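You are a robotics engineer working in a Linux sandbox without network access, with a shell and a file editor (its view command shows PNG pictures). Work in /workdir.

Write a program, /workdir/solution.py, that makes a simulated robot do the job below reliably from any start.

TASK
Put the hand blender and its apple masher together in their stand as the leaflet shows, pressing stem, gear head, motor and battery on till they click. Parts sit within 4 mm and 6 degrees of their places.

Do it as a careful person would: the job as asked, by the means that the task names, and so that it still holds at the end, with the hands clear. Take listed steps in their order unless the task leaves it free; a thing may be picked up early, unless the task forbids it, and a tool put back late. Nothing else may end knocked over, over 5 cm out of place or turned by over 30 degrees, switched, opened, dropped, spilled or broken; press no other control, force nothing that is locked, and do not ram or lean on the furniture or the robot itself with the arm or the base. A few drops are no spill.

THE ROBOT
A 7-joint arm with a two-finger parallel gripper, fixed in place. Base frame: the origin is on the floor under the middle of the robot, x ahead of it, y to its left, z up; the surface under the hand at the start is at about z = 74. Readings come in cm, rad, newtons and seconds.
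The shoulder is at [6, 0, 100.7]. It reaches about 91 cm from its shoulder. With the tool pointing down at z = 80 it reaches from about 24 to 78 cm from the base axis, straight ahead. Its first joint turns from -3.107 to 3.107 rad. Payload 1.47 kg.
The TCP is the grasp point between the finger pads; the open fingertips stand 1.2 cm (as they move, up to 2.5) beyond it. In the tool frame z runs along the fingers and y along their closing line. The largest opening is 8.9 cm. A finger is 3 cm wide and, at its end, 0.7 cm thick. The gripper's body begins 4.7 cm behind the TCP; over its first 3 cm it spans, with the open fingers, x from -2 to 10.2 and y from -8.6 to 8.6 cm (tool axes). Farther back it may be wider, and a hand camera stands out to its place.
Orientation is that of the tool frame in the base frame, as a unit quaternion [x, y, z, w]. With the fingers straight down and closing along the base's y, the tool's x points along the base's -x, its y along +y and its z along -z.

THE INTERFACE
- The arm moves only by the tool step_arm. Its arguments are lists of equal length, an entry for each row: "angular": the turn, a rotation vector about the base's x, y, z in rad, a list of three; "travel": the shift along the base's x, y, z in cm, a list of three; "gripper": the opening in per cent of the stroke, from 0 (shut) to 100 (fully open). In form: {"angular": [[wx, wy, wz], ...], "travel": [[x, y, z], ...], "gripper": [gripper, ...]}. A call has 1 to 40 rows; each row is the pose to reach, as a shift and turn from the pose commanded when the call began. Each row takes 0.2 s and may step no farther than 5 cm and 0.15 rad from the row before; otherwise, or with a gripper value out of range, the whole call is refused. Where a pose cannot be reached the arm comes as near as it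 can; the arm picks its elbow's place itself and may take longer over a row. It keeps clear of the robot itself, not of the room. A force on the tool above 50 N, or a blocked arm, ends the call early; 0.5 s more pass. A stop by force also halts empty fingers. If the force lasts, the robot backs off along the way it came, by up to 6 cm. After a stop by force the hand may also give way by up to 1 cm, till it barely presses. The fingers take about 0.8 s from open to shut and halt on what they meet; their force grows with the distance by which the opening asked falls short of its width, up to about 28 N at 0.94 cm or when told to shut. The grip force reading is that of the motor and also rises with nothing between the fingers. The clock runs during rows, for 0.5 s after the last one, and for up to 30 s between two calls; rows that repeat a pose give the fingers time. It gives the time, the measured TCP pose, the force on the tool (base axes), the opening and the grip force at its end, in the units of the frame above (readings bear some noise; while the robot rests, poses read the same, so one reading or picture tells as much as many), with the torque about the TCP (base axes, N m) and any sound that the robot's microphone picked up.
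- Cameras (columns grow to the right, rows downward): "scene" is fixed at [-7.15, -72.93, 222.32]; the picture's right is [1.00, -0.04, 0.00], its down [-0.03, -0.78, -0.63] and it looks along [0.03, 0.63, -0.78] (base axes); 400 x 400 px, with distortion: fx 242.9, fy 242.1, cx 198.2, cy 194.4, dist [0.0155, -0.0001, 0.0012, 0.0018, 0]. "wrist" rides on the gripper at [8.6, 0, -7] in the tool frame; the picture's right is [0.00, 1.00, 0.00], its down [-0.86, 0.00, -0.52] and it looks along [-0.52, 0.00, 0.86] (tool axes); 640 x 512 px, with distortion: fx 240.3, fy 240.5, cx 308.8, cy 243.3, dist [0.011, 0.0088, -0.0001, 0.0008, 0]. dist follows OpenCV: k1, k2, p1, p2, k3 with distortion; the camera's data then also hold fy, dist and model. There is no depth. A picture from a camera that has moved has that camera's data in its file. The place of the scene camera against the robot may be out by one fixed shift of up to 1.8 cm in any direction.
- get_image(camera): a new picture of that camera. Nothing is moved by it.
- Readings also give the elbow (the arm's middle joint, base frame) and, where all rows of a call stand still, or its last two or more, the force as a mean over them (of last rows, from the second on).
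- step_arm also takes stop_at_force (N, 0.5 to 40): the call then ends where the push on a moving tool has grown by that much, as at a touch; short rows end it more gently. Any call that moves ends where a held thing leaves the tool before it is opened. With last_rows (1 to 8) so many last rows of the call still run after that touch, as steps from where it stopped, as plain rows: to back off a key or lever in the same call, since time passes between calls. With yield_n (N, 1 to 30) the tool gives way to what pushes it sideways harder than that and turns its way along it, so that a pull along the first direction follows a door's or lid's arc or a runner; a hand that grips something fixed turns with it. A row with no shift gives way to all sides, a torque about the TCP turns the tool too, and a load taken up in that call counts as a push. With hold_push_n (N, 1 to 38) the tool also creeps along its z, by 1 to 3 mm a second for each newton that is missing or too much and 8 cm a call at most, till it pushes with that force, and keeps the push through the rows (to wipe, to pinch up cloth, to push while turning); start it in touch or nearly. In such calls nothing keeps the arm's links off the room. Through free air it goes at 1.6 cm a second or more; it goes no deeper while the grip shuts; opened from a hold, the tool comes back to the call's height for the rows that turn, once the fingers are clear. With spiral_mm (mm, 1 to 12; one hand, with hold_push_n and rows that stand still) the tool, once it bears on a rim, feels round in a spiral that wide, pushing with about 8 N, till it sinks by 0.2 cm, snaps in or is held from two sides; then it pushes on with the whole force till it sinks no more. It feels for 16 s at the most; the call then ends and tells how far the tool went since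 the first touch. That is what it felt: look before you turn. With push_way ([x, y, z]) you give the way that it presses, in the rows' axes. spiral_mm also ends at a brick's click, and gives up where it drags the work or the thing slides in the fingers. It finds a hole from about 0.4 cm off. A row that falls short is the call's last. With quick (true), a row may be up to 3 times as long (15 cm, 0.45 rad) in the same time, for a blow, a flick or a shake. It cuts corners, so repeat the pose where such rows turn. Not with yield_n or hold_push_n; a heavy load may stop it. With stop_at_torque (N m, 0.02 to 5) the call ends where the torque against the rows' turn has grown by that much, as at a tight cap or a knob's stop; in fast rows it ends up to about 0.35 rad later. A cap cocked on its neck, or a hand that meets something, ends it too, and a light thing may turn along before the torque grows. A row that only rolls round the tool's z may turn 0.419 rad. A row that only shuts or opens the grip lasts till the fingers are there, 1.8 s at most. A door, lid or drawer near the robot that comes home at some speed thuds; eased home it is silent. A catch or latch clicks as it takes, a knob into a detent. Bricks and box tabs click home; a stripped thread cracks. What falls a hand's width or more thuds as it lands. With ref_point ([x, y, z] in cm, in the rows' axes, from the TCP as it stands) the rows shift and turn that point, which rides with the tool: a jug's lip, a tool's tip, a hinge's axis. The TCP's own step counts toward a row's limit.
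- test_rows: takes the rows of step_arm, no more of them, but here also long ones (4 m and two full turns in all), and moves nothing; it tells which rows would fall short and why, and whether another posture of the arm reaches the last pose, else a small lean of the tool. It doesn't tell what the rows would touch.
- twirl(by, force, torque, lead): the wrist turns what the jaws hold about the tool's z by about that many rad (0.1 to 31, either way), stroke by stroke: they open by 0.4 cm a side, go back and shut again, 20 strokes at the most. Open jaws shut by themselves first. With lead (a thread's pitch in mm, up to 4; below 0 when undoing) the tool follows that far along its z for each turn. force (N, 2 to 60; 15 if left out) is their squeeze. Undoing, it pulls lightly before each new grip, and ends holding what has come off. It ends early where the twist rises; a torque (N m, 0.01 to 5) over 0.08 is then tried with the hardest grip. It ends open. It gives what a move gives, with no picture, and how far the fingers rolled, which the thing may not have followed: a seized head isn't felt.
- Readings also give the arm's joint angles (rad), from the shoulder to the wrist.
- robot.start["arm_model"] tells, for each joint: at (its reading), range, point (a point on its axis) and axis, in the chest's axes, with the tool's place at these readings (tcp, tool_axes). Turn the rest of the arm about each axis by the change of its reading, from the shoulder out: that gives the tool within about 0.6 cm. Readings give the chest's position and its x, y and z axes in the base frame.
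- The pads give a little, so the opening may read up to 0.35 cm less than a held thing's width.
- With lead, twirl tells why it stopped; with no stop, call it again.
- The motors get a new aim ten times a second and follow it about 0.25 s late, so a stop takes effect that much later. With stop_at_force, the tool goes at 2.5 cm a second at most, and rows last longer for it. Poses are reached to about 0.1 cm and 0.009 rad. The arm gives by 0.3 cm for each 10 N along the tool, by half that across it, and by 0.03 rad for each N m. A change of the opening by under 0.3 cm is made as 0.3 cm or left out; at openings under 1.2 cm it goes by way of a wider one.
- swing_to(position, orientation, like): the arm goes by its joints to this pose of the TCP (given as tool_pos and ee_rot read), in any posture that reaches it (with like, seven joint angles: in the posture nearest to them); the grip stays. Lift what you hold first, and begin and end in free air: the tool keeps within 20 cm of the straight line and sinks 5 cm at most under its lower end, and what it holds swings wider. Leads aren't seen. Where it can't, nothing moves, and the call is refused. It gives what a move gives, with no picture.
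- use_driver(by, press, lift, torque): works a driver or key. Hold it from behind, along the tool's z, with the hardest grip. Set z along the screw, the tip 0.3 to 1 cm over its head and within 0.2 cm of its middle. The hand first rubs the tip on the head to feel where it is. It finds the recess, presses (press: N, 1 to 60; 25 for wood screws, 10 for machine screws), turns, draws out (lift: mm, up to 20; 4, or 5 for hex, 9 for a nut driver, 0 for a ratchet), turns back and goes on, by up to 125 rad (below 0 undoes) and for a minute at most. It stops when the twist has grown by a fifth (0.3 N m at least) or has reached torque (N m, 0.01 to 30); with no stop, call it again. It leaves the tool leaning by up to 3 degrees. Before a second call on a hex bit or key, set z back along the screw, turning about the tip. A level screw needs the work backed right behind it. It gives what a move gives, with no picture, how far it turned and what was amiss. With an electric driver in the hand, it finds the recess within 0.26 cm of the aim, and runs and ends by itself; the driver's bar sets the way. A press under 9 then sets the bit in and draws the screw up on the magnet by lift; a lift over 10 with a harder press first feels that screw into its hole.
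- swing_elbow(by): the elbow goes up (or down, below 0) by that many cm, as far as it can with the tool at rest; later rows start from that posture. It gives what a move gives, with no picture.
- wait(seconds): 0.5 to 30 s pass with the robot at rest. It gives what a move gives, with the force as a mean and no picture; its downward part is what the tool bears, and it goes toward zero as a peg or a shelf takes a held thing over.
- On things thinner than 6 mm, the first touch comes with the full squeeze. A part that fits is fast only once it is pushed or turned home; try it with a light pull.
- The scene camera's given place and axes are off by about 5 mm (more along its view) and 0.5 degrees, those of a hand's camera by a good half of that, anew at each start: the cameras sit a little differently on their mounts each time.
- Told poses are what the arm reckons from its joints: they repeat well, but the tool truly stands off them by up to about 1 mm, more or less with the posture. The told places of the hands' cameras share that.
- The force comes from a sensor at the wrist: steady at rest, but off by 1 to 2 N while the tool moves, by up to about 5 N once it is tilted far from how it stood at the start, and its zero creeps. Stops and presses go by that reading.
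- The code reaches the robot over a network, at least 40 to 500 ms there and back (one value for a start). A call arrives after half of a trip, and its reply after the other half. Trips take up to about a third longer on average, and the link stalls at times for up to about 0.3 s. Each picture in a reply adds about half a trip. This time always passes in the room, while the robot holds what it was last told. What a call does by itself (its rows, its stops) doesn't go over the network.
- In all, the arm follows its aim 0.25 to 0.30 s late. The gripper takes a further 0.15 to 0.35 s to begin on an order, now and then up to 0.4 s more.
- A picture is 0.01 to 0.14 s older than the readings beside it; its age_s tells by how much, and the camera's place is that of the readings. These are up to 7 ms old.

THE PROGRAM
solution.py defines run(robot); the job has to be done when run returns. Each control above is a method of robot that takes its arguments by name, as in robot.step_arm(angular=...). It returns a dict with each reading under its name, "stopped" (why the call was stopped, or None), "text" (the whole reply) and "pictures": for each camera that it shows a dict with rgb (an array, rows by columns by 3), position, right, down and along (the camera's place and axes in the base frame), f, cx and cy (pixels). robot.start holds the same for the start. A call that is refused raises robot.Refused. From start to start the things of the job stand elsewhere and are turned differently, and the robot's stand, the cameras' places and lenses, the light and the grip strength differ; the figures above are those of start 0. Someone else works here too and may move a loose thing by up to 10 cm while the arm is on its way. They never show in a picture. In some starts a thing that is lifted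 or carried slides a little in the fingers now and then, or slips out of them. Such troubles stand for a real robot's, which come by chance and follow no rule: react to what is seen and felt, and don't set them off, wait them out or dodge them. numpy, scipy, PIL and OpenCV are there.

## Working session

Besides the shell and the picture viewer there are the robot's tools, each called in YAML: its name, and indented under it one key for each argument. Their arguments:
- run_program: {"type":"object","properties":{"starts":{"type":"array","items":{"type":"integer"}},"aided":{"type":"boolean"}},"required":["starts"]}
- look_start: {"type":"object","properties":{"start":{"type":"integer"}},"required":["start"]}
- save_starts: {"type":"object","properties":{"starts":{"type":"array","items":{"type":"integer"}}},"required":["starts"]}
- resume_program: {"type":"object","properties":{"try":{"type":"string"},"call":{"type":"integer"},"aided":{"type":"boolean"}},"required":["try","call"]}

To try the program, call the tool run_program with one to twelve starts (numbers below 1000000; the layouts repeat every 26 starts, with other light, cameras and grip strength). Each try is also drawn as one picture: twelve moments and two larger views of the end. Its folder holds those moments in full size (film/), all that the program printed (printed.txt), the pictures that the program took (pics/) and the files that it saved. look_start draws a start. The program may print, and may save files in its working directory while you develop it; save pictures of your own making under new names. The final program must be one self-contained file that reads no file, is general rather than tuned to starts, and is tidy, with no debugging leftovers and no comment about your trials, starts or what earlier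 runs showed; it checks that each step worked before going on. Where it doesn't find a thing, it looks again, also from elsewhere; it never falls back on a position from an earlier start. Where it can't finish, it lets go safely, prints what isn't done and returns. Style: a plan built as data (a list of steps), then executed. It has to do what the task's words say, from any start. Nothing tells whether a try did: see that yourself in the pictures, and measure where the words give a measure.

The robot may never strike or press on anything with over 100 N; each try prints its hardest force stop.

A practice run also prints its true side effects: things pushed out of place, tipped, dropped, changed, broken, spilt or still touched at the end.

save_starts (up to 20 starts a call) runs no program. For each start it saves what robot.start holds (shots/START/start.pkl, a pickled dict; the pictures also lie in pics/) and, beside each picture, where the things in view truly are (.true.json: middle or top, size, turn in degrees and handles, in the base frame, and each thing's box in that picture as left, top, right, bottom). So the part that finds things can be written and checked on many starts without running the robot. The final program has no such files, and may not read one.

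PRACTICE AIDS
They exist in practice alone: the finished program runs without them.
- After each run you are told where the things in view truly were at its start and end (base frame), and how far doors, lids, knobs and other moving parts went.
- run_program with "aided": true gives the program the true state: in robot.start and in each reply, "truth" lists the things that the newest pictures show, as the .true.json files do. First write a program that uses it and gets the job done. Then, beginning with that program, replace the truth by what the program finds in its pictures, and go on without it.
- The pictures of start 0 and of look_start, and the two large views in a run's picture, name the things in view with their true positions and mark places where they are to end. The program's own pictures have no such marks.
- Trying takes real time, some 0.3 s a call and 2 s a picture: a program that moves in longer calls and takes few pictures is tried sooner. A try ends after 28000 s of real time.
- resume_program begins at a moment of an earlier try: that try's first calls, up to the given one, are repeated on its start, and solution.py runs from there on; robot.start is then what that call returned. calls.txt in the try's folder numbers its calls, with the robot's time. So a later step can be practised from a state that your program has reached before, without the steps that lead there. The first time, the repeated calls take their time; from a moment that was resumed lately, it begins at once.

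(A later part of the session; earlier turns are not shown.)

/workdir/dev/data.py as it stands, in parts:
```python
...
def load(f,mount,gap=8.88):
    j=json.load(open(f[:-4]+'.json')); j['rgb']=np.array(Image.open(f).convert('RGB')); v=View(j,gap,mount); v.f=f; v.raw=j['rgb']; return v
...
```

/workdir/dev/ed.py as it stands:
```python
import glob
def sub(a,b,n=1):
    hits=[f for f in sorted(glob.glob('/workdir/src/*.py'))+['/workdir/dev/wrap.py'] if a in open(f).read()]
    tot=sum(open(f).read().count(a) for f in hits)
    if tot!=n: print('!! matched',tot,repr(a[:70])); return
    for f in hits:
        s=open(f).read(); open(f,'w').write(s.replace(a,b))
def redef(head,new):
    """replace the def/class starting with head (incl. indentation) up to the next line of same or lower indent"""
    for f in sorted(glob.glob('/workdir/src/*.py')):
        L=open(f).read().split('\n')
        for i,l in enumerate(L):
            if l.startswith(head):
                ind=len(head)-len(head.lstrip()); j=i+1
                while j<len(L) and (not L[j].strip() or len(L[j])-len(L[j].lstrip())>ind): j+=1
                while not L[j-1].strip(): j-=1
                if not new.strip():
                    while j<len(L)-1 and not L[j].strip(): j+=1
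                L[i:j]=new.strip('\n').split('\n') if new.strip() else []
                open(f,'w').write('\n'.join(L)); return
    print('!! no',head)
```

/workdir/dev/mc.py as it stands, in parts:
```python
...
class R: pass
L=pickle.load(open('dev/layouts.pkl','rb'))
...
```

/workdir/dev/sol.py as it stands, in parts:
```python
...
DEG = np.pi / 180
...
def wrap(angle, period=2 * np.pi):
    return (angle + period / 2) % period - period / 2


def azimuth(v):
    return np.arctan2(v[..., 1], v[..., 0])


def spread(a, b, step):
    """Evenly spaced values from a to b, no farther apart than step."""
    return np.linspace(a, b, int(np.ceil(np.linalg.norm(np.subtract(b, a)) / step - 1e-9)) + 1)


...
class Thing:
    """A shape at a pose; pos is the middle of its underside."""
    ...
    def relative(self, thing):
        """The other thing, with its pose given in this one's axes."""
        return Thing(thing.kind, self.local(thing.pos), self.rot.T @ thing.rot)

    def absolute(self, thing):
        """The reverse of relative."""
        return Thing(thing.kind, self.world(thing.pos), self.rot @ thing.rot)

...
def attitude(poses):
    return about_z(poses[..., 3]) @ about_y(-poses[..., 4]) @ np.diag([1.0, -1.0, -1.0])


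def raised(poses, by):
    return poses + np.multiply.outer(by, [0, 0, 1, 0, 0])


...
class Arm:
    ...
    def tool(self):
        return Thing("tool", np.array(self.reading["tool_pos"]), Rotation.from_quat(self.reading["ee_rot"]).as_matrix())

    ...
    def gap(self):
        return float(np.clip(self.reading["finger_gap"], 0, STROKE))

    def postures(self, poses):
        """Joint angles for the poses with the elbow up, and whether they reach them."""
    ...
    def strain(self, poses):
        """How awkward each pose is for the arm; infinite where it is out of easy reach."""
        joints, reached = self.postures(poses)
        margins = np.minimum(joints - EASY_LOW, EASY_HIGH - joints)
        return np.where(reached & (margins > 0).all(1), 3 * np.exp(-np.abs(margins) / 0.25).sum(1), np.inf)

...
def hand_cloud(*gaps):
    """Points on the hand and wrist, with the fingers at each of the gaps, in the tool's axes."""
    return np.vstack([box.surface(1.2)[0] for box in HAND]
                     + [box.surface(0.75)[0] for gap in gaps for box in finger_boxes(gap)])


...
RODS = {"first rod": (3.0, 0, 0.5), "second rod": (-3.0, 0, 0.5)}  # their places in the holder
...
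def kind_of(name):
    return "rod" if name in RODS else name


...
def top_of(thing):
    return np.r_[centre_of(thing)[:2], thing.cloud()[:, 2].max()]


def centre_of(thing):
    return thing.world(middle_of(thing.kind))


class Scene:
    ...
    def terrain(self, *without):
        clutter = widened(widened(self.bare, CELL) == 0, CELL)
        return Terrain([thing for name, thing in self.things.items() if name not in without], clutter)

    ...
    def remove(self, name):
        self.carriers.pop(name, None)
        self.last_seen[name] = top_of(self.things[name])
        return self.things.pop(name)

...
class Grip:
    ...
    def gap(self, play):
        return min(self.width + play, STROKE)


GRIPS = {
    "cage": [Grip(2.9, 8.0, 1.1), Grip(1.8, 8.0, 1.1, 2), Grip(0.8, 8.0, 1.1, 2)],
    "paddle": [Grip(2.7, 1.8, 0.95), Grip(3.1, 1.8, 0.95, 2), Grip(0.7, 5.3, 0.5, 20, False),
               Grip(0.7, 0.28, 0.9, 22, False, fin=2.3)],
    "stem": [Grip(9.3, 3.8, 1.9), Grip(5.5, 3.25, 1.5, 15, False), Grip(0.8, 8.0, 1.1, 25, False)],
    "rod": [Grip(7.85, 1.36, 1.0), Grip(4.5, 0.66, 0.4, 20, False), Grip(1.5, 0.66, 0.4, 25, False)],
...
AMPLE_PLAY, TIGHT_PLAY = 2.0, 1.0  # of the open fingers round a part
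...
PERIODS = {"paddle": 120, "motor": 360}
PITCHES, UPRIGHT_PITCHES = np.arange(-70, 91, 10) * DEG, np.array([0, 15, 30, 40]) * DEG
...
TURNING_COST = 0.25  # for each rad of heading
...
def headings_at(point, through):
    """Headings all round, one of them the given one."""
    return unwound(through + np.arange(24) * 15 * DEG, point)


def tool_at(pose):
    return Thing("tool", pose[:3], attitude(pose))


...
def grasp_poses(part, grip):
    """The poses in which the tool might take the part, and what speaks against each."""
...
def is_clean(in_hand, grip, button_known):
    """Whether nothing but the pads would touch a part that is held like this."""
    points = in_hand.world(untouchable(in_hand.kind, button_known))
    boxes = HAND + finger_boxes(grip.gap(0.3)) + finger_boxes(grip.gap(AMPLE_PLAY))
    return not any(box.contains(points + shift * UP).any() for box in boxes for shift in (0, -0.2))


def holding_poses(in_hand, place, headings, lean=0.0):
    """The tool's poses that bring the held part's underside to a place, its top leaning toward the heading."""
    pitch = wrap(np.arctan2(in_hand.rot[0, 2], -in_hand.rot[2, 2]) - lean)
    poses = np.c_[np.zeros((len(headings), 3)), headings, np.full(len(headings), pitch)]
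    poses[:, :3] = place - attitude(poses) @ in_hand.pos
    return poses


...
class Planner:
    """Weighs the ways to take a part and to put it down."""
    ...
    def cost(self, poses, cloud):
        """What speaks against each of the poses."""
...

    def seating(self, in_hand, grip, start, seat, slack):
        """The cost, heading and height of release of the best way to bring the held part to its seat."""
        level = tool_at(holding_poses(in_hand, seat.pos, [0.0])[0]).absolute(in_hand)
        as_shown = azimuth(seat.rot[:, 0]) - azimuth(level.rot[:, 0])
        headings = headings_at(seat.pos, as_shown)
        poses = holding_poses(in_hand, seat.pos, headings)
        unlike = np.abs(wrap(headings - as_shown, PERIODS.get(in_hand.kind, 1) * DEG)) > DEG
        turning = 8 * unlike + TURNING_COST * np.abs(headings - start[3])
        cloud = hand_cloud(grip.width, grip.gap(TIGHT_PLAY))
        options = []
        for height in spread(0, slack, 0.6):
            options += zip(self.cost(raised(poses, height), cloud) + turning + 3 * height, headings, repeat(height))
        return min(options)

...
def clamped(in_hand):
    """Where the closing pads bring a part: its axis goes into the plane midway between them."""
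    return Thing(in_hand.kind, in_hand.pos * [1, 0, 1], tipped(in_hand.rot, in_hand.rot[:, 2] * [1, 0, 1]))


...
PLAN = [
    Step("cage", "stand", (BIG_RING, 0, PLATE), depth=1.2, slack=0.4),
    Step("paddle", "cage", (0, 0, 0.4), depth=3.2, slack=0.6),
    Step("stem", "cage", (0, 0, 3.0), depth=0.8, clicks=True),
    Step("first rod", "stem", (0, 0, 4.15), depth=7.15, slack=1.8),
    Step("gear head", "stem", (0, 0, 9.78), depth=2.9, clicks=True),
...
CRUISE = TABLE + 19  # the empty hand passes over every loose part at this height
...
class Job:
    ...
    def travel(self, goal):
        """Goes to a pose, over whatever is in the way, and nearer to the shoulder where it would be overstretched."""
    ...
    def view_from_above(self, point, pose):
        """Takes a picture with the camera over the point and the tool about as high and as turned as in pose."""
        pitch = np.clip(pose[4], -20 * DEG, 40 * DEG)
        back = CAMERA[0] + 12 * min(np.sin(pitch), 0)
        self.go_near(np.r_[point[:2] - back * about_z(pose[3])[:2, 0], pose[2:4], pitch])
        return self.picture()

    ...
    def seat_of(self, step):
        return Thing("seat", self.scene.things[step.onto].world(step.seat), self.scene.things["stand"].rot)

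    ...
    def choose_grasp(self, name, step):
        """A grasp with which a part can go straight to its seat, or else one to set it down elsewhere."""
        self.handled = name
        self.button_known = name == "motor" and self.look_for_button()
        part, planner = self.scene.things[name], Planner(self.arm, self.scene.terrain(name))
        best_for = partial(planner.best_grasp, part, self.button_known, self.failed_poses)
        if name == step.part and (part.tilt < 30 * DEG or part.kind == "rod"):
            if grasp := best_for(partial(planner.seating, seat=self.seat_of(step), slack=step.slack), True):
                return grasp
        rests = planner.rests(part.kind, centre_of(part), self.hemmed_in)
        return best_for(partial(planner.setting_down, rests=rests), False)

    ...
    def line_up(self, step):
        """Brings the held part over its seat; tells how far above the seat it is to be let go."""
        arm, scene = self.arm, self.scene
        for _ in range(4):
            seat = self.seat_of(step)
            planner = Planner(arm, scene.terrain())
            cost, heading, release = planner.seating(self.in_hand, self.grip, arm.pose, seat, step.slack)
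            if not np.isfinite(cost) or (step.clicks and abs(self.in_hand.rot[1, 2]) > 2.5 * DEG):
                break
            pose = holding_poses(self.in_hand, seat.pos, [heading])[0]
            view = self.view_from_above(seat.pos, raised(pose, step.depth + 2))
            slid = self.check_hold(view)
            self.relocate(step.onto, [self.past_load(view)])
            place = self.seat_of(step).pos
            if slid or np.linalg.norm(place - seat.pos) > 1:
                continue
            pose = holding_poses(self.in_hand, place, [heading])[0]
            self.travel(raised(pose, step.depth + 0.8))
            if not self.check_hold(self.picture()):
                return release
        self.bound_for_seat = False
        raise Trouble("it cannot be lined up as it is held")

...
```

```bash
cd /workdir && head -30 dev/mc.py | cut -c1-220; cat dev/build.py; ls -la dev/sol.py
```

```text
exec(open('/workdir/dev/data.py').read())
import collections
class R: pass
L=pickle.load(open('dev/layouts.pkl','rb'))
def case(seed,names=None):
    rng=np.random.default_rng(seed); s=seed%26; r=R(); r.start=pickle.load(open(f'shots/{s}/start.pkl','rb')); job=Job(r); sc=job.scene
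    if s not in L: return
    sc.things={k:Thing(*t) for k,t in L[s][0].items()}; sc.bare=L[s][1].copy(); sc.carriers={n:'holder' for n in RODS}
    step=rng.choice([s for s in PLAN if not names or s.part in names])
    for p in PLAN[:PLAN.index(step)]:
        sc.things[p.part]=Thing(kind_of(p.part),job.seat_of(p).pos); job.done.append(p.part); sc.carriers[p.part]='stand'
    a=sc.remove(step.part).pos; b=job.seat_of(step).pos; kind=kind_of(step.part); ter=sc.terrain()
    rot=about_z(rng.uniform(0,7))@about_y(FALLEN[kind][0]*DEG)
    def at(xy):
        t=Thing(kind,np.r_[xy-(rot@middle_of(kind))[:2],TABLE-(surface_of(kind)[0]@rot[2]).min()],rot); c=t.cloud()
        return t if (c[:,2]>ter.height(c)-.02).all() and sc.bare[cells(c)].all() else None
    for _ in range(200):
        xy=(a+(b-a)*rng.random())[:2]+rng.normal(size=2)*3
        if at(xy): break
    else: return
    side=unit(np.cross(rot[:,2],UP))[:2]*rng.choice([-1,1])*.2
    for _ in range(rng.integers(0,50)):
        if not at(xy+side): break
        xy=xy+side
    sc.put(step.part,at(xy)); job.look_for_button=lambda: True
    return job,step
if __name__=='__main__':
    C=collections.defaultdict(collections.Counter); bad=[]; t0=time.time()
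    for seed in range(int(sys.argv[1]),int(sys.argv[2])):
        c=case(seed)
import glob,sys
s=''.join(open(f).read() for f in sorted(glob.glob('/workdir/src/*.py')))
open('/workdir/dev/sol.py','w').write(s)
for f in sys.argv[1:]: s+='\n'+open(f).read()
open('/workdir/solution.py','w').write(s)
-rw-r--r-- 1 agent agent 88209 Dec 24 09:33 dev/sol.py
```

```bash
cd /workdir && cat > dev/reach.py <<'E'
__name__='x'; exec(open('/workdir/dev/mc.py').read())
def fresh(s):
    r=R(); r.start=pickle.load(open(f'shots/{s}/start.pkl','rb')); job=Job(r); sc=job.scene
    sc.things={k:Thing(*t) for k,t in L[s][0].items()}; sc.bare=L[s][1].copy(); sc.carriers={n:'holder' for n in RODS}
    job.look_for_button=lambda: True
    arm=job.arm; arm.reading=dict(arm.reading); job.worst=[]
    def move(w,pace=4):
        w=np.array(w); q,ok=arm.postures(w); job.worst.append(np.where(ok,q[:,3],0).min())
        arm.reading['tool_pos']=list(w[-1,:3]); arm.angles=w[-1,3:]; arm.reading['ee_rot']=Rotation.from_matrix(attitude(w[-1])).as_quat(); arm.reading['finger_gap']=arm.held_width or arm.opening
    arm.move=move; job.picture=lambda: None
    return job
j=fresh(4); print(j.arm.postures(np.array([[71.99,20.87,95.97,0,0],[71.64,20.75,97.46,0,0]]))[0][:,3])
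for s in range(26):
    job=fresh(s); sc=job.scene; arm=job.arm; out=[]
    for step in PLAN:
        g=job.choose_grasp(step.part,step); job.worst=[]
        if not g or not g.for_seat: out.append('  --  ')
        else:
            p=sc.things[step.part]; arm.opening=g.opening
            job.view_from_above(centre_of(p), raised(g.pose, max(CRUISE - g.pose[2], 6)))
            job.travel(raised(g.pose, max(top_of(p)[2] + 3.5 - g.pose[2], 3))); arm.move([g.pose])
            job.held,job.grip,job.in_hand=step.part,g.grip,clamped(arm.tool.relative(p)); arm.held_width=g.grip.width; arm.opening=0; sc.remove(step.part)
            seat=job.seat_of(step); P=Planner(arm,sc.terrain())
            c,h,rel=P.seating(job.in_hand,job.grip,arm.pose,seat,step if 'step' in P.seating.__code__.co_varnames else step.slack)
            pose=holding_poses(job.in_hand,seat.pos,[h])[0]
            for dz in (0,.7):
                job.view_from_above(seat.pos,raised(pose,step.depth+2+dz)); job.travel(raised(pose,step.depth+.8+dz))
            arm.move([pose]); top=top_of(arm.tool.absolute(job.in_hand)); job.held=arm.held_width=None; arm.opening=g.grip.gap(1)
            arm.move([raised(arm.pose, max(top[2] + 6 - arm.pose[2], 4))])
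            out.append(f'{g.pose[4]/DEG:2.0f}:{min(job.worst):.1f}'+(f'!{np.argmin(job.worst)}' if min(job.worst)<.6 else '  '))
        sc.carriers.pop(step.part,None); sc.things[step.part]=Thing(kind_of(step.part),job.seat_of(step).pos); job.done.append(step.part); sc.carriers[step.part]='stand'
    print(f'{s:2d}',*out)
E
python3 dev/reach.py
```

```text
[0.513 0.408]
 0  0:1.9    0:2.0    0:1.5    0:1.9    0:1.9    0:1.4    0:1.8    0:1.5    0:1.5  
 1  0:1.9    0:2.3    0:1.6    0:2.1    0:2.1    0:1.4    0:2.1    0:1.9    0:1.8  
 2  0:1.9    0:2.1    0:1.3    0:2.0    0:2.0    0:1.4    0:1.8    0:1.7    0:1.6  
 3  0:1.6    0:1.7   15:0.8    0:1.6    0:1.5    0:0.9    0:1.2    0:0.8    0:1.0  
 4  0:0.8    0:0.9    0:0.5!8  0:0.0!4  0:0.0!0 15:0.0!0  0:0.7   15:0.9   15:1.0  
 5 15:1.6    0:2.1    0:1.6    0:1.9    0:1.6    0:1.6    0:2.0    0:1.9    0:1.8  
 6  0:1.8    0:1.8    0:1.1    0:1.6    0:0.9   15:1.0    0:1.5    0:1.5    0:0.9  
 7  0:1.0    0:1.3    0:1.1    0:1.1    0:1.2    0:1.2    0:1.6    0:0.8    0:1.4  
 8  0:1.3    0:2.0    0:1.4    0:1.8    0:1.7    0:1.5    0:1.8    0:1.6    0:1.5  
 9  0:1.9    0:1.8   30:1.0    0:1.6    0:1.7    0:1.7    0:1.9    0:1.9    0:1.4  
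10  0:1.8    0:2.4    0:0.9    0:2.3    0:1.4    0:1.8    0:1.9    0:1.3    0:1.4  
11  0:2.0    0:2.2    0:1.0    0:2.0    0:2.1    0:1.6    0:2.1    0:1.9    0:1.5  
12  0:1.8    0:1.5    0:1.1    0:1.6    0:1.6    0:1.6    0:1.7    0:1.6    0:1.4  
13  0:1.9    0:1.9    0:1.5    0:1.7    0:1.7    0:1.7    0:2.0    0:1.0    0:1.7  
14  0:1.9    0:2.0    0:1.9    0:1.8    0:1.9    0:1.9    0:2.2    0:1.6    0:2.0  
15  0:1.9    0:1.8    0:1.5    0:1.6    0:1.6    0:1.1    0:1.9    0:1.8    0:1.8  
16 15:2.1    0:2.1    0:1.6    0:1.9    0:1.4    0:1.4    0:1.7    0:1.5    0:1.4  
17  0:2.2    0:2.2    0:2.0    0:2.2    0:2.0    0:2.2    0:2.1    0:1.9    0:1.8  
18 15:1.1    0:0.7   15:0.6!0 15:1.0   15:1.1   15:1.1   15:1.1   15:0.9   15:0.7  
19  0:2.1    0:1.3    0:1.6    0:2.0    0:1.5    0:1.5    0:2.0    0:1.9    0:1.8  
20  0:1.7    0:1.5    0:0.9    0:1.4    0:1.0   15:1.1    0:1.3    0:1.2    0:1.0  
21  0:2.2    0:2.1    0:1.4    0:2.0    0:1.6    0:1.7    0:1.9    0:1.6    0:1.4  
22  0:0.9    0:1.9    0:2.0    0:2.2    0:2.2    0:1.8    0:1.9    0:1.8    0:1.7  
23  0:1.5    0:0.8   30:0.8    0:1.4    0:1.4    0:1.0    0:1.2    0:1.1    0:1.0  
24  0:1.4    0:1.8    0:1.0    0:1.4   15:1.2    0:1.1    0:1.7    0:1.4    0:1.5  
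25  0:2.1    0:2.1    0:1.9    0:2.1    0:1.4   30:1.1    0:1.5    0:1.3    0:1.4  
```

```bash
cd /workdir && python3 - <<'E'
exec(open('/workdir/dev/ed.py').read())
redef("    def seating(", '''
    def seating(self, in_hand, grip, start, seat, step):
        """The cost, heading and height of release of the best way to bring the held part to the step's seat."""
        level = tool_at(holding_poses(in_hand, seat.pos, [0.0])[0]).absolute(in_hand)
        as_shown = azimuth(seat.rot[:, 0]) - azimuth(level.rot[:, 0])
        headings = headings_at(seat.pos, as_shown)
        poses = holding_poses(in_hand, seat.pos, headings)
        unlike = np.abs(wrap(headings - as_shown, PERIODS.get(in_hand.kind, 1) * DEG)) > DEG
        stretched = np.isinf(self.arm.strain(raised(poses, step.depth + 4)))
        approach = 8 * unlike + 8 * stretched + TURNING_COST * np.abs(headings - start[3])
        cloud = hand_cloud(grip.width, grip.gap(TIGHT_PLAY))
        options = []
        for height in spread(0, step.slack, 0.6):
            options += zip(self.cost(raised(poses, height), cloud) + approach + 3 * height, headings, repeat(height))
        return min(options)
''')
sub("seat=self.seat_of(step), slack=step.slack)","seat=self.seat_of(step), step=step)")
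sub("arm.pose, seat, step.slack)","arm.pose, seat, step)")
E
python3 dev/build.py dev/wrap.py; python3 dev/reach.py
```

```text
[0.513 0.408]
 0  0:1.9    0:2.0    0:1.5    0:1.9    0:1.9    0:1.4    0:1.8    0:1.5    0:1.5  
 1  0:1.9    0:2.3    0:1.6    0:2.1    0:2.1    0:1.4    0:2.1    0:1.9    0:1.8  
 2  0:1.9    0:2.1    0:1.3    0:2.0    0:2.0    0:1.4    0:1.8    0:1.7    0:1.6  
 3  0:1.6    0:1.7   15:0.8    0:1.6    0:1.5    0:0.9    0:1.2    0:0.8    0:1.0  
 4  0:0.8    0:0.9   15:0.9   15:1.2   40:0.8   15:0.8   15:1.2   15:1.2   15:1.0  
 5 15:1.6    0:2.1    0:1.6    0:1.9    0:1.6    0:1.6    0:2.0    0:1.9    0:1.8  
 6  0:1.8    0:1.8    0:1.1    0:1.6    0:0.9   15:1.0    0:1.5    0:1.5    0:0.9  
 7  0:1.0    0:1.3    0:1.1    0:1.1    0:1.2    0:1.2    0:1.6    0:0.8    0:1.4  
 8  0:1.3    0:2.0    0:1.4    0:1.8    0:1.7    0:1.5    0:1.8    0:1.6    0:1.5  
 9  0:1.9    0:1.8   30:1.0    0:1.6    0:1.7    0:1.7    0:1.9    0:1.9    0:1.4  
10  0:1.8    0:2.4    0:0.9    0:2.3    0:1.4    0:1.8    0:1.9    0:1.3    0:1.4  
11  0:2.0    0:2.2    0:1.0    0:2.0    0:2.1    0:1.6    0:2.1    0:1.9    0:1.5  
12  0:1.8    0:1.5    0:1.1    0:1.6    0:1.6    0:1.6    0:1.7    0:1.6    0:1.4  
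13  0:1.9    0:1.9    0:1.5    0:1.7    0:1.7    0:1.7    0:2.0    0:1.0    0:1.7  
14  0:1.9    0:2.0    0:1.9    0:1.8    0:1.9    0:1.9    0:2.2    0:1.6    0:2.0  
15  0:1.9    0:1.8    0:1.5    0:1.6    0:1.6    0:1.1    0:1.9    0:1.8    0:1.8  
16 15:2.1    0:2.1    0:1.6    0:1.9    0:1.4    0:1.4    0:1.7    0:1.5    0:1.4  
17  0:2.2    0:2.2    0:2.0    0:2.2    0:2.0    0:2.2    0:2.1    0:1.9    0:1.8  
18 15:1.1   15:0.9   15:1.2   15:1.0   15:1.1   15:1.1   15:1.1   15:0.9   15:0.7  
19  0:2.1    0:1.3    0:1.6    0:2.0    0:1.5    0:1.5    0:2.0    0:1.9    0:1.8  
20  0:1.7    0:1.5    0:0.9    0:1.4    0:1.0   15:1.1    0:1.3    0:1.2    0:1.0  
21  0:2.2    0:2.1    0:1.4    0:2.0    0:1.6    0:1.7    0:1.9    0:1.6    0:1.4  
22  0:0.9    0:1.9    0:2.0    0:2.2    0:2.2    0:1.8    0:1.9    0:1.8    0:1.7  
23  0:1.5    0:0.8   30:0.8    0:1.4    0:1.4    0:1.0    0:1.2    0:1.1    0:1.0  
24  0:1.4    0:1.8    0:1.0    0:1.4   15:1.2    0:1.1    0:1.7    0:1.4    0:1.5  
25  0:2.1    0:2.1    0:1.9    0:2.1    0:1.4   30:1.1    0:1.5    0:1.3    0:1.4  
```

```bash
cd /workdir && cat > /tmp/t.py <<'E'
src=open('/workdir/dev/reach.py').read().split('j=fresh(4)')[0]; exec(src)
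job=fresh(4); sc=job.scene
for step in PLAN[:4]:
    sc.carriers.pop(step.part,None); sc.things[step.part]=Thing(kind_of(step.part),job.seat_of(step).pos); job.done.append(step.part); sc.carriers[step.part]='stand'
step=PLAN[4]; part=sc.things['gear head']; P=Planner(job.arm,sc.terrain('gear head'))
for grip in GRIPS['gear head']:
    poses,c=grasp_poses(part,grip); c2=P.cost(poses,hand_cloud(grip.width,grip.gap(2)))
    for pit in UPRIGHT_PITCHES:
      for sh in sorted(set(c.round(2))):
        m=np.flatnonzero((abs(poses[:,4]-pit)<1e-6)&(abs(c-sh)<.01)); i=m[c2[m].argmin()]; ih=tool_at(poses[i]).relative(part)
        print(grip.height,round(pit/DEG),sh,c2[i].round(1),is_clean(ih,grip,False),np.round(P.seating(ih,grip,poses[i],job.seat_of(step),step),1))
E
python3 /tmp/t.py
```

```text
3.2 0 0.0 0.5 True [13.1 -1.2  0. ]
3.2 0 2.8 0.4 True [ inf -2.7  0. ]
3.2 0 4.8 0.4 True [ inf -2.7  0. ]
3.2 15 0.0 3.4 True [ 3.5 -0.4  0. ]
3.2 15 2.8 3.1 True [ 3.4 -0.4  0. ]
3.2 15 4.8 3.1 True [ 3.4 -0.4  0. ]
3.2 30 0.0 1.6 True [6.8 1.2 0. ]
3.2 30 2.8 1.4 True [3.9 1.2 0. ]
3.2 30 4.8 1.4 True [3.9 1.2 0. ]
3.2 40 0.0 2.0 True [5.  1.7 0. ]
3.2 40 2.8 2.0 True [4.2 1.4 0. ]
3.2 40 4.8 2.0 True [4.2 1.4 0. ]
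1.4 0 2.0 inf True [ inf -2.7  0. ]
1.4 0 4.8 1.2 True [15.6 -1.4  0. ]
1.4 0 6.8 0.5 True [15.7 -1.4  0. ]
1.4 15 2.0 inf True [ inf -2.7  0. ]
1.4 15 4.8 inf True [6.1 0.7 0. ]
1.4 15 6.8 6.4 True [ 6.5 -0.4  0. ]
1.4 30 2.0 inf True [ inf -2.7  0. ]
1.4 30 4.8 inf True [ 7.1 -0.4  0. ]
1.4 30 6.8 inf True [6.8 1.2 0. ]
1.4 40 2.0 inf True [ inf -2.7  0. ]
1.4 40 4.8 inf True [ inf -2.7  0. ]
1.4 40 6.8 inf True [7.3 1.2 0. ]
```

run_program:
  starts: [134,122,109,110,111,112,113,114,115,116,117,118]
  aided: true

```text
start 134: the program ran to its end; ended at 429 s after 178 calls; force stops 0; side effects: none; picture: runs/028_start134/film.png
truly, at the start (base frame, cm): blender stand middle [72.0, 15.9, 75.9], turned -89.0 degrees; mashing cage middle [47.1, -10.0, 75.8], turned 48.0 degrees; mashing paddle middle [47.3, 20.7, 75.7], turned 38.0 degrees; drive rod middle [51.4, 7.7, 78.7], turned 76.0 degrees; blending foot middle [68.3, 38.7, 81.0], turned -48.0 degrees; drive rod middle [50.0, 1.9, 78.7], turned 76.0 degrees; masher stem middle [64.8, -4.3, 79.6], turned -80.0 degrees; gear head middle [55.9, 28.9, 76.6], turned -53.0 degrees; motor unit middle [57.6, 38.2, 80.0], turned -146.0 degrees; battery pack middle [59.2, 15.0, 76.3], turned 35.0 degrees; screw band middle [46.8, 48.9, 75.0], turned 90.0 degrees; screw band middle [55.5, 48.3, 75.0], turned 90.0 degrees; glass lid middle [49.1, 58.3, 75.4], turned 90.0 degrees; rod holder middle [50.7, 4.8, 75.6], turned -104.0 degrees
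truly, at the end (base frame, cm): blender stand middle [72.0, 15.9, 75.9], turned -89.0 degrees; mashing cage middle [72.1, 21.2, 77.2], turned 52.0 degrees; blending foot middle [72.1, 10.0, 82.4], turned -35.0 degrees; masher stem middle [72.1, 21.2, 84.1], turned 32.0 degrees; gear head middle [72.1, 21.2, 90.7], turned 174.0 degrees; motor unit middle [72.1, 10.0, 93.9], turned -90.0 degrees; battery pack middle [72.1, 10.0, 101.1], turned -11.0 degrees; rod holder middle [50.7, 4.8, 75.6], turned -104.0 degrees
stem: it slipped out of the fingers
The blender and the masher are assembled.
calls 178 t 428.8

start 122: the program ran to its end; ended at 380 s after 160 calls; force stops 0; side effects: none; picture: runs/028_start122/film.png
truly, at the start (base frame, cm): blender stand middle [73.6, 20.7, 75.9], turned 113.0 degrees; mashing cage middle [62.9, -6.6, 75.8], turned 110.0 degrees; mashing paddle middle [58.7, 16.9, 75.7], turned -67.0 degrees; drive rod middle [52.2, 8.7, 78.7], turned 89.0 degrees; blending foot middle [51.4, 36.0, 81.0], turned -131.0 degrees; drive rod middle [52.0, 2.7, 78.7], turned 89.0 degrees; masher stem middle [77.7, -7.2, 79.6], turned -169.0 degrees; gear head middle [63.0, 40.2, 76.6], turned 90.0 degrees; motor unit middle [52.2, 27.3, 80.0], turned -86.0 degrees; battery pack middle [51.2, -15.7, 76.3], turned -15.0 degrees; rod holder middle [52.1, 5.7, 75.6], turned -91.0 degrees
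truly, at the end (base frame, cm): blender stand middle [73.6, 20.7, 75.9], turned 113.0 degrees; mashing cage middle [75.6, 16.1, 77.2], turned 95.0 degrees; blending foot middle [71.3, 26.0, 82.4], turned -145.0 degrees; masher stem middle [75.6, 16.1, 84.1], turned -165.0 degrees; gear head middle [75.6, 16.1, 90.7], turned 41.0 degrees; motor unit middle [71.3, 26.0, 93.9], turned 110.0 degrees; battery pack middle [71.3, 26.0, 101.1], turned -33.0 degrees; rod holder middle [52.1, 5.7, 75.6], turned -91.0 degrees
The blender and the masher are assembled.
calls 159 t 380.4

start 109: the program ran to its end; ended at 372 s after 159 calls; force stops 0; side effects: none; picture: runs/028_start109/film.png
truly, at the start (base frame, cm): blender stand middle [50.7, -7.6, 75.9], turned 92.0 degrees; mashing cage middle [48.7, -26.3, 75.8], turned 137.0 degrees; mashing paddle middle [47.2, 28.1, 75.7], turned 16.0 degrees; drive rod middle [38.1, 2.5, 78.7], turned 89.0 degrees; blending foot middle [64.4, 6.2, 81.0], turned 56.0 degrees; drive rod middle [38.0, -3.5, 78.7], turned 89.0 degrees; masher stem middle [64.0, -11.7, 79.6], turned 7.0 degrees; gear head middle [60.0, 27.5, 76.6], turned -81.0 degrees; motor unit middle [52.6, 19.3, 80.0], turned -107.0 degrees; battery pack middle [34.5, -15.4, 76.3], turned -10.0 degrees; rod holder middle [38.0, -0.5, 75.6], turned -91.0 degrees; leaflet middle [80.7, 5.9, 87.3], turned -88.0 degrees
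truly, at the end (base frame, cm): blender stand middle [50.7, -7.6, 75.9], turned 92.0 degrees; mashing cage middle [51.0, -12.8, 77.2], turned 126.0 degrees; blending foot middle [50.4, -1.7, 82.4], turned 56.0 degrees; masher stem middle [51.0, -12.8, 84.1], turned 11.0 degrees; gear head middle [51.0, -12.8, 90.7], turned -78.0 degrees; motor unit middle [50.4, -1.7, 93.9], turned 92.0 degrees; battery pack middle [50.4, -1.7, 101.1], turned -11.0 degrees; rod holder middle [38.0, -0.5, 75.6], turned -91.0 degrees
The blender and the masher are assembled.
calls 159 t 372.3

start 110: the program ran to its end; ended at 404 s after 167 calls; force stops 0; side effects: none; picture: runs/028_start110/film.png
truly, at the start (base frame, cm): blender stand middle [59.5, 9.7, 75.9], turned -85.0 degrees; mashing cage middle [54.9, -12.2, 75.8], turned -66.0 degrees; mashing paddle middle [50.0, 28.0, 75.7], turned -125.0 degrees; drive rod middle [45.0, 9.2, 78.7], turned 114.0 degrees; blending foot middle [72.5, 22.5, 81.0], turned 95.0 degrees; drive rod middle [47.5, 3.8, 78.7], turned 114.0 degrees; masher stem middle [72.9, -8.7, 79.6], turned 124.0 degrees; gear head middle [72.5, 14.2, 76.6], turned -21.0 degrees; motor unit middle [51.0, 39.7, 80.0], turned 168.0 degrees; battery pack middle [74.5, 5.9, 76.3], turned -20.0 degrees; rod holder middle [46.3, 6.5, 75.6], turned -66.0 degrees
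truly, at the end (base frame, cm): blender stand middle [59.5, 9.7, 75.9], turned -85.0 degrees; mashing cage middle [59.2, 14.8, 77.2], turned -71.0 degrees; blending foot middle [60.1, 3.9, 82.4], turned 56.0 degrees; masher stem middle [59.2, 14.8, 84.1], turned 122.0 degrees; gear head middle [59.2, 14.8, 90.7], turned 1.0 degrees; motor unit middle [60.1, 3.9, 93.9], turned -85.0 degrees; battery pack middle [60.1, 3.9, 101.1], turned -27.0 degrees; rod holder middle [46.2, 6.5, 75.6], turned -66.0 degrees
The blender and the masher are assembled.
calls 167 t 403.5

start 111: the program ran to its end; ended at 435 s after 163 calls; force stops 0; side effects: none; picture: runs/028_start111/film.png
truly, at the start (base frame, cm): blender stand middle [64.2, 8.1, 75.9], turned 158.0 degrees; mashing cage middle [48.2, -10.0, 75.8], turned -163.0 degrees; mashing paddle middle [48.5, 29.9, 75.7], turned -69.0 degrees; drive rod middle [44.3, 10.7, 78.7], turned 81.0 degrees; blending foot middle [43.6, 40.4, 81.0], turned 85.0 degrees; drive rod middle [43.4, 4.8, 78.7], turned 81.0 degrees; masher stem middle [72.9, -9.4, 79.6], turned 52.0 degrees; gear head middle [43.8, 18.6, 76.6], turned -81.0 degrees; motor unit middle [71.0, 24.5, 80.0], turned -52.0 degrees; battery pack middle [62.1, -15.1, 76.3], turned 58.0 degrees; rod holder middle [43.8, 7.7, 75.6], turned -99.0 degrees
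truly, at the end (base frame, cm): blender stand middle [64.2, 8.1, 75.9], turned 158.0 degrees; mashing cage middle [69.1, 6.1, 77.2], turned -158.0 degrees; blending foot middle [59.0, 10.3, 82.4], turned 158.0 degrees; masher stem middle [69.1, 6.1, 84.1], turned 45.0 degrees; gear head middle [69.1, 6.1, 90.7], turned -83.0 degrees; motor unit middle [59.0, 10.3, 93.9], turned 158.0 degrees; battery pack middle [59.0, 10.3, 101.1], turned 62.0 degrees; rod holder middle [43.8, 7.7, 75.6], turned -99.0 degrees
The blender and the masher are assembled.
calls 163 t 435.3

start 112: the program ran to its end; ended at 432 s after 178 calls; force stops 0; side effects: none; picture: runs/028_start112/film.png
truly, at the start (base frame, cm): blender stand middle [56.4, 0.0, 75.9], turned -83.0 degrees; mashing cage middle [69.0, 7.2, 75.8], turned -4.0 degrees; mashing paddle middle [41.0, 26.6, 75.7], turned 2.0 degrees; drive rod middle [42.8, -5.1, 78.7], turned 99.0 degrees; blending foot middle [60.8, 20.4, 81.0], turned 26.0 degrees; drive rod middle [43.8, -11.1, 78.7], turned 99.0 degrees; masher stem middle [64.2, -23.0, 79.6], turned 175.0 degrees; gear head middle [52.1, 19.4, 76.6], turned 71.0 degrees; motor unit middle [44.6, 8.1, 80.0], turned -15.0 degrees; battery pack middle [46.7, -27.0, 76.3], turned 167.0 degrees; rod holder middle [43.3, -8.1, 75.6], turned -81.0 degrees; leaflet middle [86.1, 5.5, 87.3], turned -91.0 degrees
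truly, at the end (base frame, cm): blender stand middle [56.4, 0.0, 75.9], turned -83.0 degrees; mashing cage middle [55.9, 5.2, 77.2], turned -118.0 degrees; blending foot middle [57.1, -5.7, 82.4], turned -24.0 degrees; masher stem middle [55.9, 5.2, 84.1], turned 171.0 degrees; gear head middle [55.9, 5.2, 90.7], turned 19.0 degrees; motor unit middle [57.1, -5.7, 93.9], turned -84.0 degrees; battery pack middle [57.1, -5.7, 101.1], turned -178.0 degrees; rod holder middle [43.3, -8.1, 75.6], turned -80.0 degrees
battery: it slipped out of the fingers
The blender and the masher are assembled.
calls 178 t 432.3

start 113: the program ran to its end; ended at 422 s after 168 calls; force stops 0; side effects: none; picture: runs/028_start113/film.png
truly, at the start (base frame, cm): blender stand middle [54.7, -6.7, 75.9], turned 172.0 degrees; mashing cage middle [48.1, -22.5, 75.8], turned 98.0 degrees; mashing paddle middle [46.1, 7.1, 75.7], turned -97.0 degrees; drive rod middle [36.2, -7.5, 78.7], turned 77.0 degrees; blending foot middle [60.3, 6.4, 81.0], turned 47.0 degrees; drive rod middle [34.8, -13.3, 78.7], turned 77.0 degrees; masher stem middle [75.7, -32.7, 79.6], turned -12.0 degrees; gear head middle [35.2, 18.3, 76.6], turned -1.0 degrees; motor unit middle [51.9, 18.1, 80.0], turned 20.0 degrees; battery pack middle [59.5, -28.4, 76.3], turned 91.0 degrees; rod holder middle [35.5, -10.4, 75.6], turned -103.0 degrees
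truly, at the end (base frame, cm): blender stand middle [54.8, -6.7, 75.9], turned 172.0 degrees; mashing cage middle [60.1, -7.5, 77.2], turned 100.0 degrees; blending foot middle [48.9, -5.9, 82.4], turned 139.0 degrees; masher stem middle [60.1, -7.5, 84.1], turned -80.0 degrees; gear head middle [60.1, -7.5, 90.7], turned 4.0 degrees; motor unit middle [48.9, -5.9, 93.9], turned 173.0 degrees; battery pack middle [48.9, -5.9, 101.1], turned 92.0 degrees; rod holder middle [35.5, -10.4, 75.6], turned -103.0 degrees
stem: the arm does not reach there
The blender and the masher are assembled.
calls 168 t 422.3

start 114: the program ran to its end; ended at 495 s after 202 calls; force stops 0; side effects: none; picture: runs/028_start114/film.png
truly, at the start (base frame, cm): blender stand middle [48.3, 4.4, 75.9], turned -16.0 degrees; mashing cage middle [57.2, -23.5, 75.8], turned 149.0 degrees; mashing paddle middle [44.6, 19.3, 75.7], turned -167.0 degrees; drive rod middle [42.2, -18.1, 78.7], turned 75.0 degrees; blending foot middle [58.8, -10.9, 81.0], turned 170.0 degrees; drive rod middle [40.6, -23.9, 78.7], turned 75.0 degrees; masher stem middle [65.1, -36.5, 79.6], turned 149.0 degrees; gear head middle [65.7, 3.3, 76.6], turned -15.0 degrees; motor unit middle [69.7, -5.8, 80.0], turned 134.0 degrees; battery pack middle [67.2, -18.0, 76.3], turned 89.0 degrees; rod holder middle [41.4, -21.0, 75.6], turned -105.0 degrees
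truly, at the end (base frame, cm): blender stand middle [48.3, 4.4, 75.9], turned -16.0 degrees; mashing cage middle [43.4, 5.8, 77.2], turned 137.0 degrees; blending foot middle [53.9, 2.9, 82.4], turned 167.0 degrees; masher stem middle [43.4, 5.8, 84.1], turned 158.0 degrees; gear head middle [43.4, 5.8, 90.7], turned -19.0 degrees; motor unit middle [53.9, 2.9, 93.9], turned -16.0 degrees; battery pack middle [53.9, 2.9, 101.1], turned 88.0 degrees
motor: it cannot be lined up as it is held
The blender and the masher are assembled.
calls 202 t 495.4

start 115: the program ran to its end; ended at 437 s after 167 calls; force stops 0; side effects: none; picture: runs/028_start115/film.png
truly, at the start (base frame, cm): blender stand middle [49.6, -1.2, 75.9], turned 102.0 degrees; mashing cage middle [44.3, -26.9, 75.8], turned 31.0 degrees; mashing paddle middle [39.2, 18.6, 75.7], turned -39.0 degrees; drive rod middle [34.4, -11.8, 78.7], turned 92.0 degrees; blending foot middle [62.7, 14.8, 81.0], turned -56.0 degrees; drive rod middle [34.6, -17.8, 78.7], turned 92.0 degrees; masher stem middle [68.0, -28.9, 79.6], turned 40.0 degrees; gear head middle [34.2, 1.6, 76.6], turned 114.0 degrees; motor unit middle [51.7, 25.4, 80.0], turned 65.0 degrees; battery pack middle [65.6, -12.9, 76.3], turned -177.0 degrees; screw band middle [45.5, 33.3, 75.0], turned 90.0 degrees; screw band middle [36.8, 33.9, 75.0], turned 90.0 degrees; rod holder middle [34.5, -14.8, 75.6], turned -88.0 degrees; screw band middle [54.2, 33.9, 75.0], turned 90.0 degrees; screw band middle [62.9, 33.3, 75.0], turned 90.0 degrees
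truly, at the end (base frame, cm): blender stand middle [49.6, -1.2, 75.9], turned 102.0 degrees; mashing cage middle [50.8, -6.3, 77.2], turned 29.0 degrees; blending foot middle [48.5, 4.4, 82.4], turned -31.0 degrees; masher stem middle [50.8, -6.3, 84.1], turned 36.0 degrees; gear head middle [50.8, -6.3, 90.7], turned 117.0 degrees; motor unit middle [48.5, 4.4, 93.9], turned 103.0 degrees; battery pack middle [48.5, 4.4, 101.1], turned -172.0 degrees; rod holder middle [34.6, -14.8, 75.6], turned -88.0 degrees
The blender and the masher are assembled.
calls 167 t 436.5

start 116: the program ran to its end; ended at 517 s after 197 calls; force stops 0; side effects: none; picture: runs/028_start116/film.png
truly, at the start (base frame, cm): blender stand middle [59.9, 5.2, 75.9], turned -98.0 degrees; mashing cage middle [55.2, -18.2, 75.8], turned 16.0 degrees; mashing paddle middle [62.6, 28.8, 75.7], turned 14.0 degrees; drive rod middle [40.0, -2.6, 78.7], turned 102.0 degrees; blending foot middle [45.7, 30.5, 81.0], turned -52.0 degrees; masher stem middle [68.8, -23.5, 79.6], turned 160.0 degrees; gear head middle [42.4, 8.7, 76.6], turned -157.0 degrees; motor unit middle [40.2, 18.0, 80.0], turned -105.0 degrees; battery pack middle [45.5, -18.4, 76.3], turned -96.0 degrees; screw band middle [41.8, 43.9, 75.0], turned 90.0 degrees; screw band middle [50.5, 43.3, 75.0], turned 90.0 degrees; glass lid middle [44.1, 53.3, 75.4], turned 90.0 degrees; screw band middle [59.2, 43.9, 75.0], turned 90.0 degrees; glass lid middle [51.9, 53.3, 75.4], turned 90.0 degrees; lid board middle [55.8, 53.3, 74.4], turned 90.0 degrees; glass lid middle [59.7, 53.3, 75.4], turned 90.0 degrees
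truly, at the end (base frame, cm): blender stand middle [59.9, 5.2, 75.9], turned -98.0 degrees; mashing cage middle [60.8, 10.4, 77.2], turned 31.0 degrees; blending foot middle [59.1, -0.7, 82.4], turned -61.0 degrees; masher stem middle [60.8, 10.4, 84.1], turned 155.0 degrees; gear head middle [60.8, 10.4, 90.7], turned -153.0 degrees; motor unit middle [59.1, -0.7, 93.9], turned -93.0 degrees; battery pack middle [59.1, -0.7, 101.1], turned -94.0 degrees; rod holder middle [40.6, -5.6, 75.6], turned -78.0 degrees
paddle: it has moved
paddle: it has moved
gear head: it slipped out of the fingers
The blender and the masher are assembled.
calls 197 t 517.0

start 117: the program ran to its end; ended at 614 s after 239 calls; force stops 0; side effects: none; picture: runs/028_start117/film.png
truly, at the start (base frame, cm): blender stand middle [54.1, -2.4, 75.9], turned 175.0 degrees; mashing cage middle [36.9, -19.6, 75.8], turned -91.0 degrees; mashing paddle middle [37.4, 13.2, 75.7], turned -72.0 degrees; drive rod middle [33.9, -3.6, 78.7], turned 87.0 degrees; blending foot middle [61.4, 9.7, 81.0], turned 72.0 degrees; drive rod middle [33.5, -9.6, 78.7], turned 87.0 degrees; masher stem middle [59.4, -29.3, 79.6], turned -22.0 degrees; gear head middle [51.4, 24.1, 76.6], turned 12.0 degrees; motor unit middle [64.1, 24.7, 80.0], turned -115.0 degrees; battery pack middle [48.3, -31.4, 76.3], turned -69.0 degrees; rod holder middle [33.7, -6.6, 75.6], turned -93.0 degrees; screw band middle [45.5, 33.3, 75.0], turned 90.0 degrees; leaflet middle [81.5, -0.2, 87.3], turned -95.0 degrees; screw band middle [54.2, 33.9, 75.0], turned 90.0 degrees; screw band middle [36.8, 33.9, 75.0], turned 90.0 degrees; screw band middle [62.9, 33.3, 75.0], turned 90.0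 degrees
truly, at the end (base frame, cm): blender stand middle [54.1, -2.4, 75.9], turned 175.0 degrees; mashing cage middle [59.2, -2.9, 77.2], turned -93.0 degrees; blending foot middle [48.3, -2.0, 82.4], turned 176.0 degrees; masher stem middle [59.2, -2.9, 84.1], turned -23.0 degrees; gear head middle [59.2, -2.9, 90.7], turned 23.0 degrees; motor unit middle [48.3, -2.0, 93.9], turned 176.0 degrees; battery pack middle [48.3, -2.0, 101.1], turned -66.0 degrees; rod holder middle [33.7, -6.6, 75.6], turned -94.0 degrees
gear head: it slipped out of the fingers
gear head: it slipped out of the fingers
gear head: it slipped out of the fingers
The blender and the masher are assembled.
calls 239 t 614.2

start 118: the program ran to its end; ended at 499 s after 209 calls; force stops 0; side effects: none; picture: runs/028_start118/film.png
truly, at the start (base frame, cm): blender stand middle [49.1, 5.1, 75.9], turned -159.0 degrees; mashing cage middle [49.1, -11.7, 75.8], turned 21.0 degrees; mashing paddle middle [30.4, 14.6, 75.7], turned 121.0 degrees; drive rod middle [30.1, -3.8, 78.7], turned 110.0 degrees; blending foot middle [47.1, 22.2, 81.0], turned 43.0 degrees; drive rod middle [32.2, -9.4, 78.7], turned 110.0 degrees; masher stem middle [52.8, -23.4, 79.6], turned 168.0 degrees; gear head middle [42.8, 30.4, 76.6], turned 174.0 degrees; motor unit middle [61.2, 19.7, 80.0], turned 76.0 degrees; battery pack middle [33.8, -20.8, 76.3], turned 91.0 degrees; rod holder middle [31.1, -6.6, 75.6], turned -70.0 degrees; leaflet middle [75.7, 4.6, 87.3], turned -90.0 degrees
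truly, at the end (base frame, cm): blender stand middle [49.1, 5.1, 75.9], turned -159.0 degrees; mashing cage middle [54.1, 7.0, 77.2], turned -51.0 degrees; blending foot middle [43.7, 2.9, 82.4], turned 32.0 degrees; masher stem middle [54.1, 7.0, 84.1], turned 168.0 degrees; gear head middle [54.1, 7.0, 90.7], turned 172.0 degrees; motor unit middle [43.7, 2.9, 93.9], turned -157.0 degrees; battery pack middle [43.7, 2.9, 101.1], turned 165.0 degrees; rod holder middle [31.2, -6.6, 75.6], turned -70.0 degrees
battery: it slipped out of the fingers
The blender and the masher are assembled.
calls 209 t 499.2
```

```bash
cd /workdir && grep -n "does not reach" -B12 -A10 runs/028_start113/log.txt | cut -c1-250; echo; grep -n "lined up" -B20 -A6 runs/028_start114/log.txt | cut -c1-170
```

```text
38- 44  123.7  line_up [ 59.51  -7.46  84.03 -58.06   0.1 ] rel 0.0 q [ 0.53  0.5  -0.75  1.9   0.43  0.9   0.58] [1.8s]
39- 45  128.2  . step_ {'stop_at_force': 4.0} [59.73, -7.44, 80.06] F [-0.1, -0.6, 0.2] gap 1.76 row 12: the force on the tool changed by as much  
40- 48  131.5  refit paddle v1 q 0.66 [59.64 -7.46 75.78] d [-0.13  0.05  0.  ] err [-0.17 -0.   -0.02] tilt 0.0/0 yaw 52/-69.0 
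41- 48  131.5 choose_grasp [ 75.44 -32.75  83.8  -18.24  15.  ] h 9.3 o 5.8 seat True q [ 0.55  0.49 -0.77  1.89  0.43  0.93  0.59] [0.5s]
42- 48  131.5 pick STEM
43- 50  136.2  refit stem v1 q 0.78 [ 75.59 -32.77  74.01] d [0.03 0.02 0.  ] err [-0.11 -0.07  0.01] tilt 0.0/0 
44- 52  140.6  refit stem v1 q 0.80 [ 75.61 -32.73  74.01] d [0.02 0.04 0.  ] err [-0.09 -0.03  0.01] tilt 0.0/0 
45- 52  140.6  refit stem v2 q 0.81 [ 75.6  -32.75  74.01] d [ 0.01  0.02 -0.  ] err [-0.1  -0.05  0.01] tilt 0.0/0 
46- 53  144.5  . step_ {'stop_at_force': 4.0} [75.45, -32.73, 83.8] F [-0.4, -0.3, 0.4] gap 5.76  
47- 54  146.3  set_fingers 0.0 -> 3.68 F [-0.5, 0.0, 0.3] 
48- 54  146.3 insert STEM
49- 55  148.3   . step_ {} [75.22, -32.69, 94.71] F [-0.1, -0.1, -1.3] gap 3.68  {'out of reach, approached as far as the arm can': 'row 4 (row 4: the arm is stretched; short by 1.1 cm and 0.0 rad)'}
50: 55  148.3  !! the arm does not reach there
51- 55  148.3 insert STEM
52- 57  153.6   check_hold  q 0.38 [-2.41 -0.    9.49] 15.1 | fit q 0.50 d [ 0.1   0.07 -0.  ] 14.6 | err [-0.   -0.03  0.09] tilt 0.2/0 
53- 57  153.6   refit cage v1 q 0.59 [59.65 -7.64 75.38] d [-0.   -0.09  0.  ] err [-0.15 -0.14 -0.02] tilt 0.0/0 
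54- 59  158.2   check_hold  q 0.48 [-2.41 -0.    9.49] 15.1 | fit q 0.81 d [ 0.02 -0.02  0.16] 15.1 | err [-0.11  0.    0.16] tilt 0.2/1 
55- 59  158.2  line_up [ 59.56  -7.46  89.75 -81.07  15.14] rel 0.0 q [ 0.3   0.29 -0.39  1.94 -0.19  0.89  1.48] [1.5s]
56- 60  161.2  . step_ {'stop_at_force': 4.0} [59.7, -7.5, 88.41] F [-0.1, 0.1, 0.4] gap 3.68 row 7: the force on the tool changed by as much a 
57- 61  164.0  . step_ {'hold_push_n': 18} [59.95, -7.53, 88.3] F [-2.2, 1.0, 16.1] gap 3.64  
58- 62  166.8  . step_ {'hold_push_n': 28} [60.05, -7.48, 88.01] F [-6.4, 1.3, 26.6] gap 3.64  {'heard': 'snap'}
59- 66  172.5  refit stem v1 q 0.81 [59.91 -7.67 78.38] d [-0.15 -0.08  0.  ] err [-0.09 -0.07 -0.02] tilt 0.0/0 
60- 66  172.5 choose_grasp [ 35.97  -7.58  83.9  -82.18   0.  ] h 7.85 o 3.4 seat True q [ 0.31  0.24 -0.39  1.86 -0.2   1.03  1.45] [2.9s]

120-123  303.3   refit foot v1 q 0.80 [53.94  2.98 75.39] d [-0.02 -0.    0.  ] err [ 0.04  0.08 -0.01] tilt 0.0/0 
121-125  306.8   check_hold  q 0.73 [-0.03 -0.    9.3 ] 0.0 | fit q 0.77 d [-0.02 -0.02 -0.04] 0.1 | err [0.16 0.07 0.05] tilt 0.1/0 
122-125  306.8  line_up [53.98  2.98 99.65 17.02  0.02] rel 0.6 q [-0.27  0.02  0.34  1.94 -0.01  1.19 -0.23] [1.4s]
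123-126  312.4  . step_ {'stop_at_force': 4.0} [53.94, 2.99, 92.15] F [-0.1, -0.4, 0.1] gap 1.39  
124-129  315.5  refit second rod v1 q 0.66 [53.87  2.96 82.34] d [-0.04 -0.03  0.  ] err [0.07 0.06 0.04] tilt 0.0/0 
125-131  322.3   refit motor v1 q 0.71 [69.64 -5.75 74.01] d [-0.16  0.   -0.  ] err [-0.06  0.05  0.01] tilt 0.0/0 yaw -1/134.0 
126-133  326.7   refit motor v1 q 0.72 [69.68 -5.73 74.01] d [0.05 0.03 0.  ] err [-0.01  0.07  0.01] tilt 0.0/0 yaw -1/134.0 
127-133  326.7  look_for_button True err [-0.01  0.07  0.01] tilt 0.0/0 yaw 133/134.0 [0.9s]
128-133  326.7 choose_grasp [69.69 -5.73 83.2  76.86  0.  ] h 8.6 o 6.8 seat True q [-0.23  0.66  0.31  1.27 -0.2   1.24 -1.41] [1.8s]
129-133  326.7 pick MOTOR
130-135  331.0  refit motor v1 q 0.48 [69.68 -5.73 74.01] d [0. 0. 0.] err [-0.01  0.07  0.01] tilt 0.0/0 yaw 133/134.0 UNSURE
131-135  331.0   refit motor v1 q 0.56 [69.71 -5.67 74.02] d [0.02 0.06 0.  ] err [0.01 0.13 0.02] tilt 0.0/0 yaw 133/134.0 
132-135  331.0  find motor v1 q 0.56 [69.71 -5.67 74.02] ax [ 0. -0.  1.] err [0.01 0.13 0.02] tilt 0.0/0 yaw 133/134.0 
133-137  334.9  refit motor v1 q 0.70 [69.68 -5.72 74.02] d [-0.03 -0.06  0.  ] err [-0.02  0.08  0.02] tilt 0.0/0 yaw 133/134.0 
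134-137  334.9  refit motor v2 q 0.67 [69.68 -5.7  74.02] d [-0.02 -0.03  0.  ] err [-0.02  0.1   0.02] tilt 0.0/0 yaw 133/134.0 
135-138  339.2  . step_ {'stop_at_force': 4.0} [69.61, -5.7, 83.21] F [0.1, -0.4, 0.7] gap 6.8  
136-139  341.6  set_fingers 0.0 -> 4.79 F [0.3, -0.5, 0.7] 
137-139  341.6 insert MOTOR
138-141  349.7   check_hold SLID q 0.62 [-0.2   1.13 10.63] 1.5 | fit q 0.62 d [ 0. -0.  0.] 1.5 | err [ 0.15 -0.15  0.63] tilt 7.1/7 yaw -16/-6.0 [1.2s]
139-141  349.7   refit foot v1 q 0.80 [53.92  2.88 75.39] d [-0.02 -0.1  -0.  ] err [ 0.02 -0.02 -0.01] tilt 0.0/0 
140:141  349.7  !! it cannot be lined up as it is held
141-141  349.7 set_down motor
142-143  353.6  check_hold  q 0.61 [-0.2   1.13 10.63] 1.5 | fit q 0.61 d [ 0.01  0.01 -0.  ] 1.4 | err [ 0.16 -0.13  0.64] tilt 7.6/7 yaw -17/-6.0 
143-145  358.8  check_hold  q 0.59 [-0.2   1.13 10.63] 1.5 | fit q 0.67 d [-0.    0.03 -0.03] 1.4 | err [ 0.17 -0.05  0.66] tilt 7.0/7 yaw 15/25.0 
144-146  362.1  . step_ {'stop_at_force': 4.0} [56.92, 18.32, 85.21] F [-0.1, -0.7, -1.9] gap 4.93 row 8: the force on the tool changed by as much a 
145-148  365.6 seek motor
146-154  380.2   refit motor v3 q 0.73 [56.08 17.62 74.  ] d [-0.01 -0.02  0.  ] err [-0.02  0.02  0.  ] tilt 0.0/0 yaw 11/24.0 
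```

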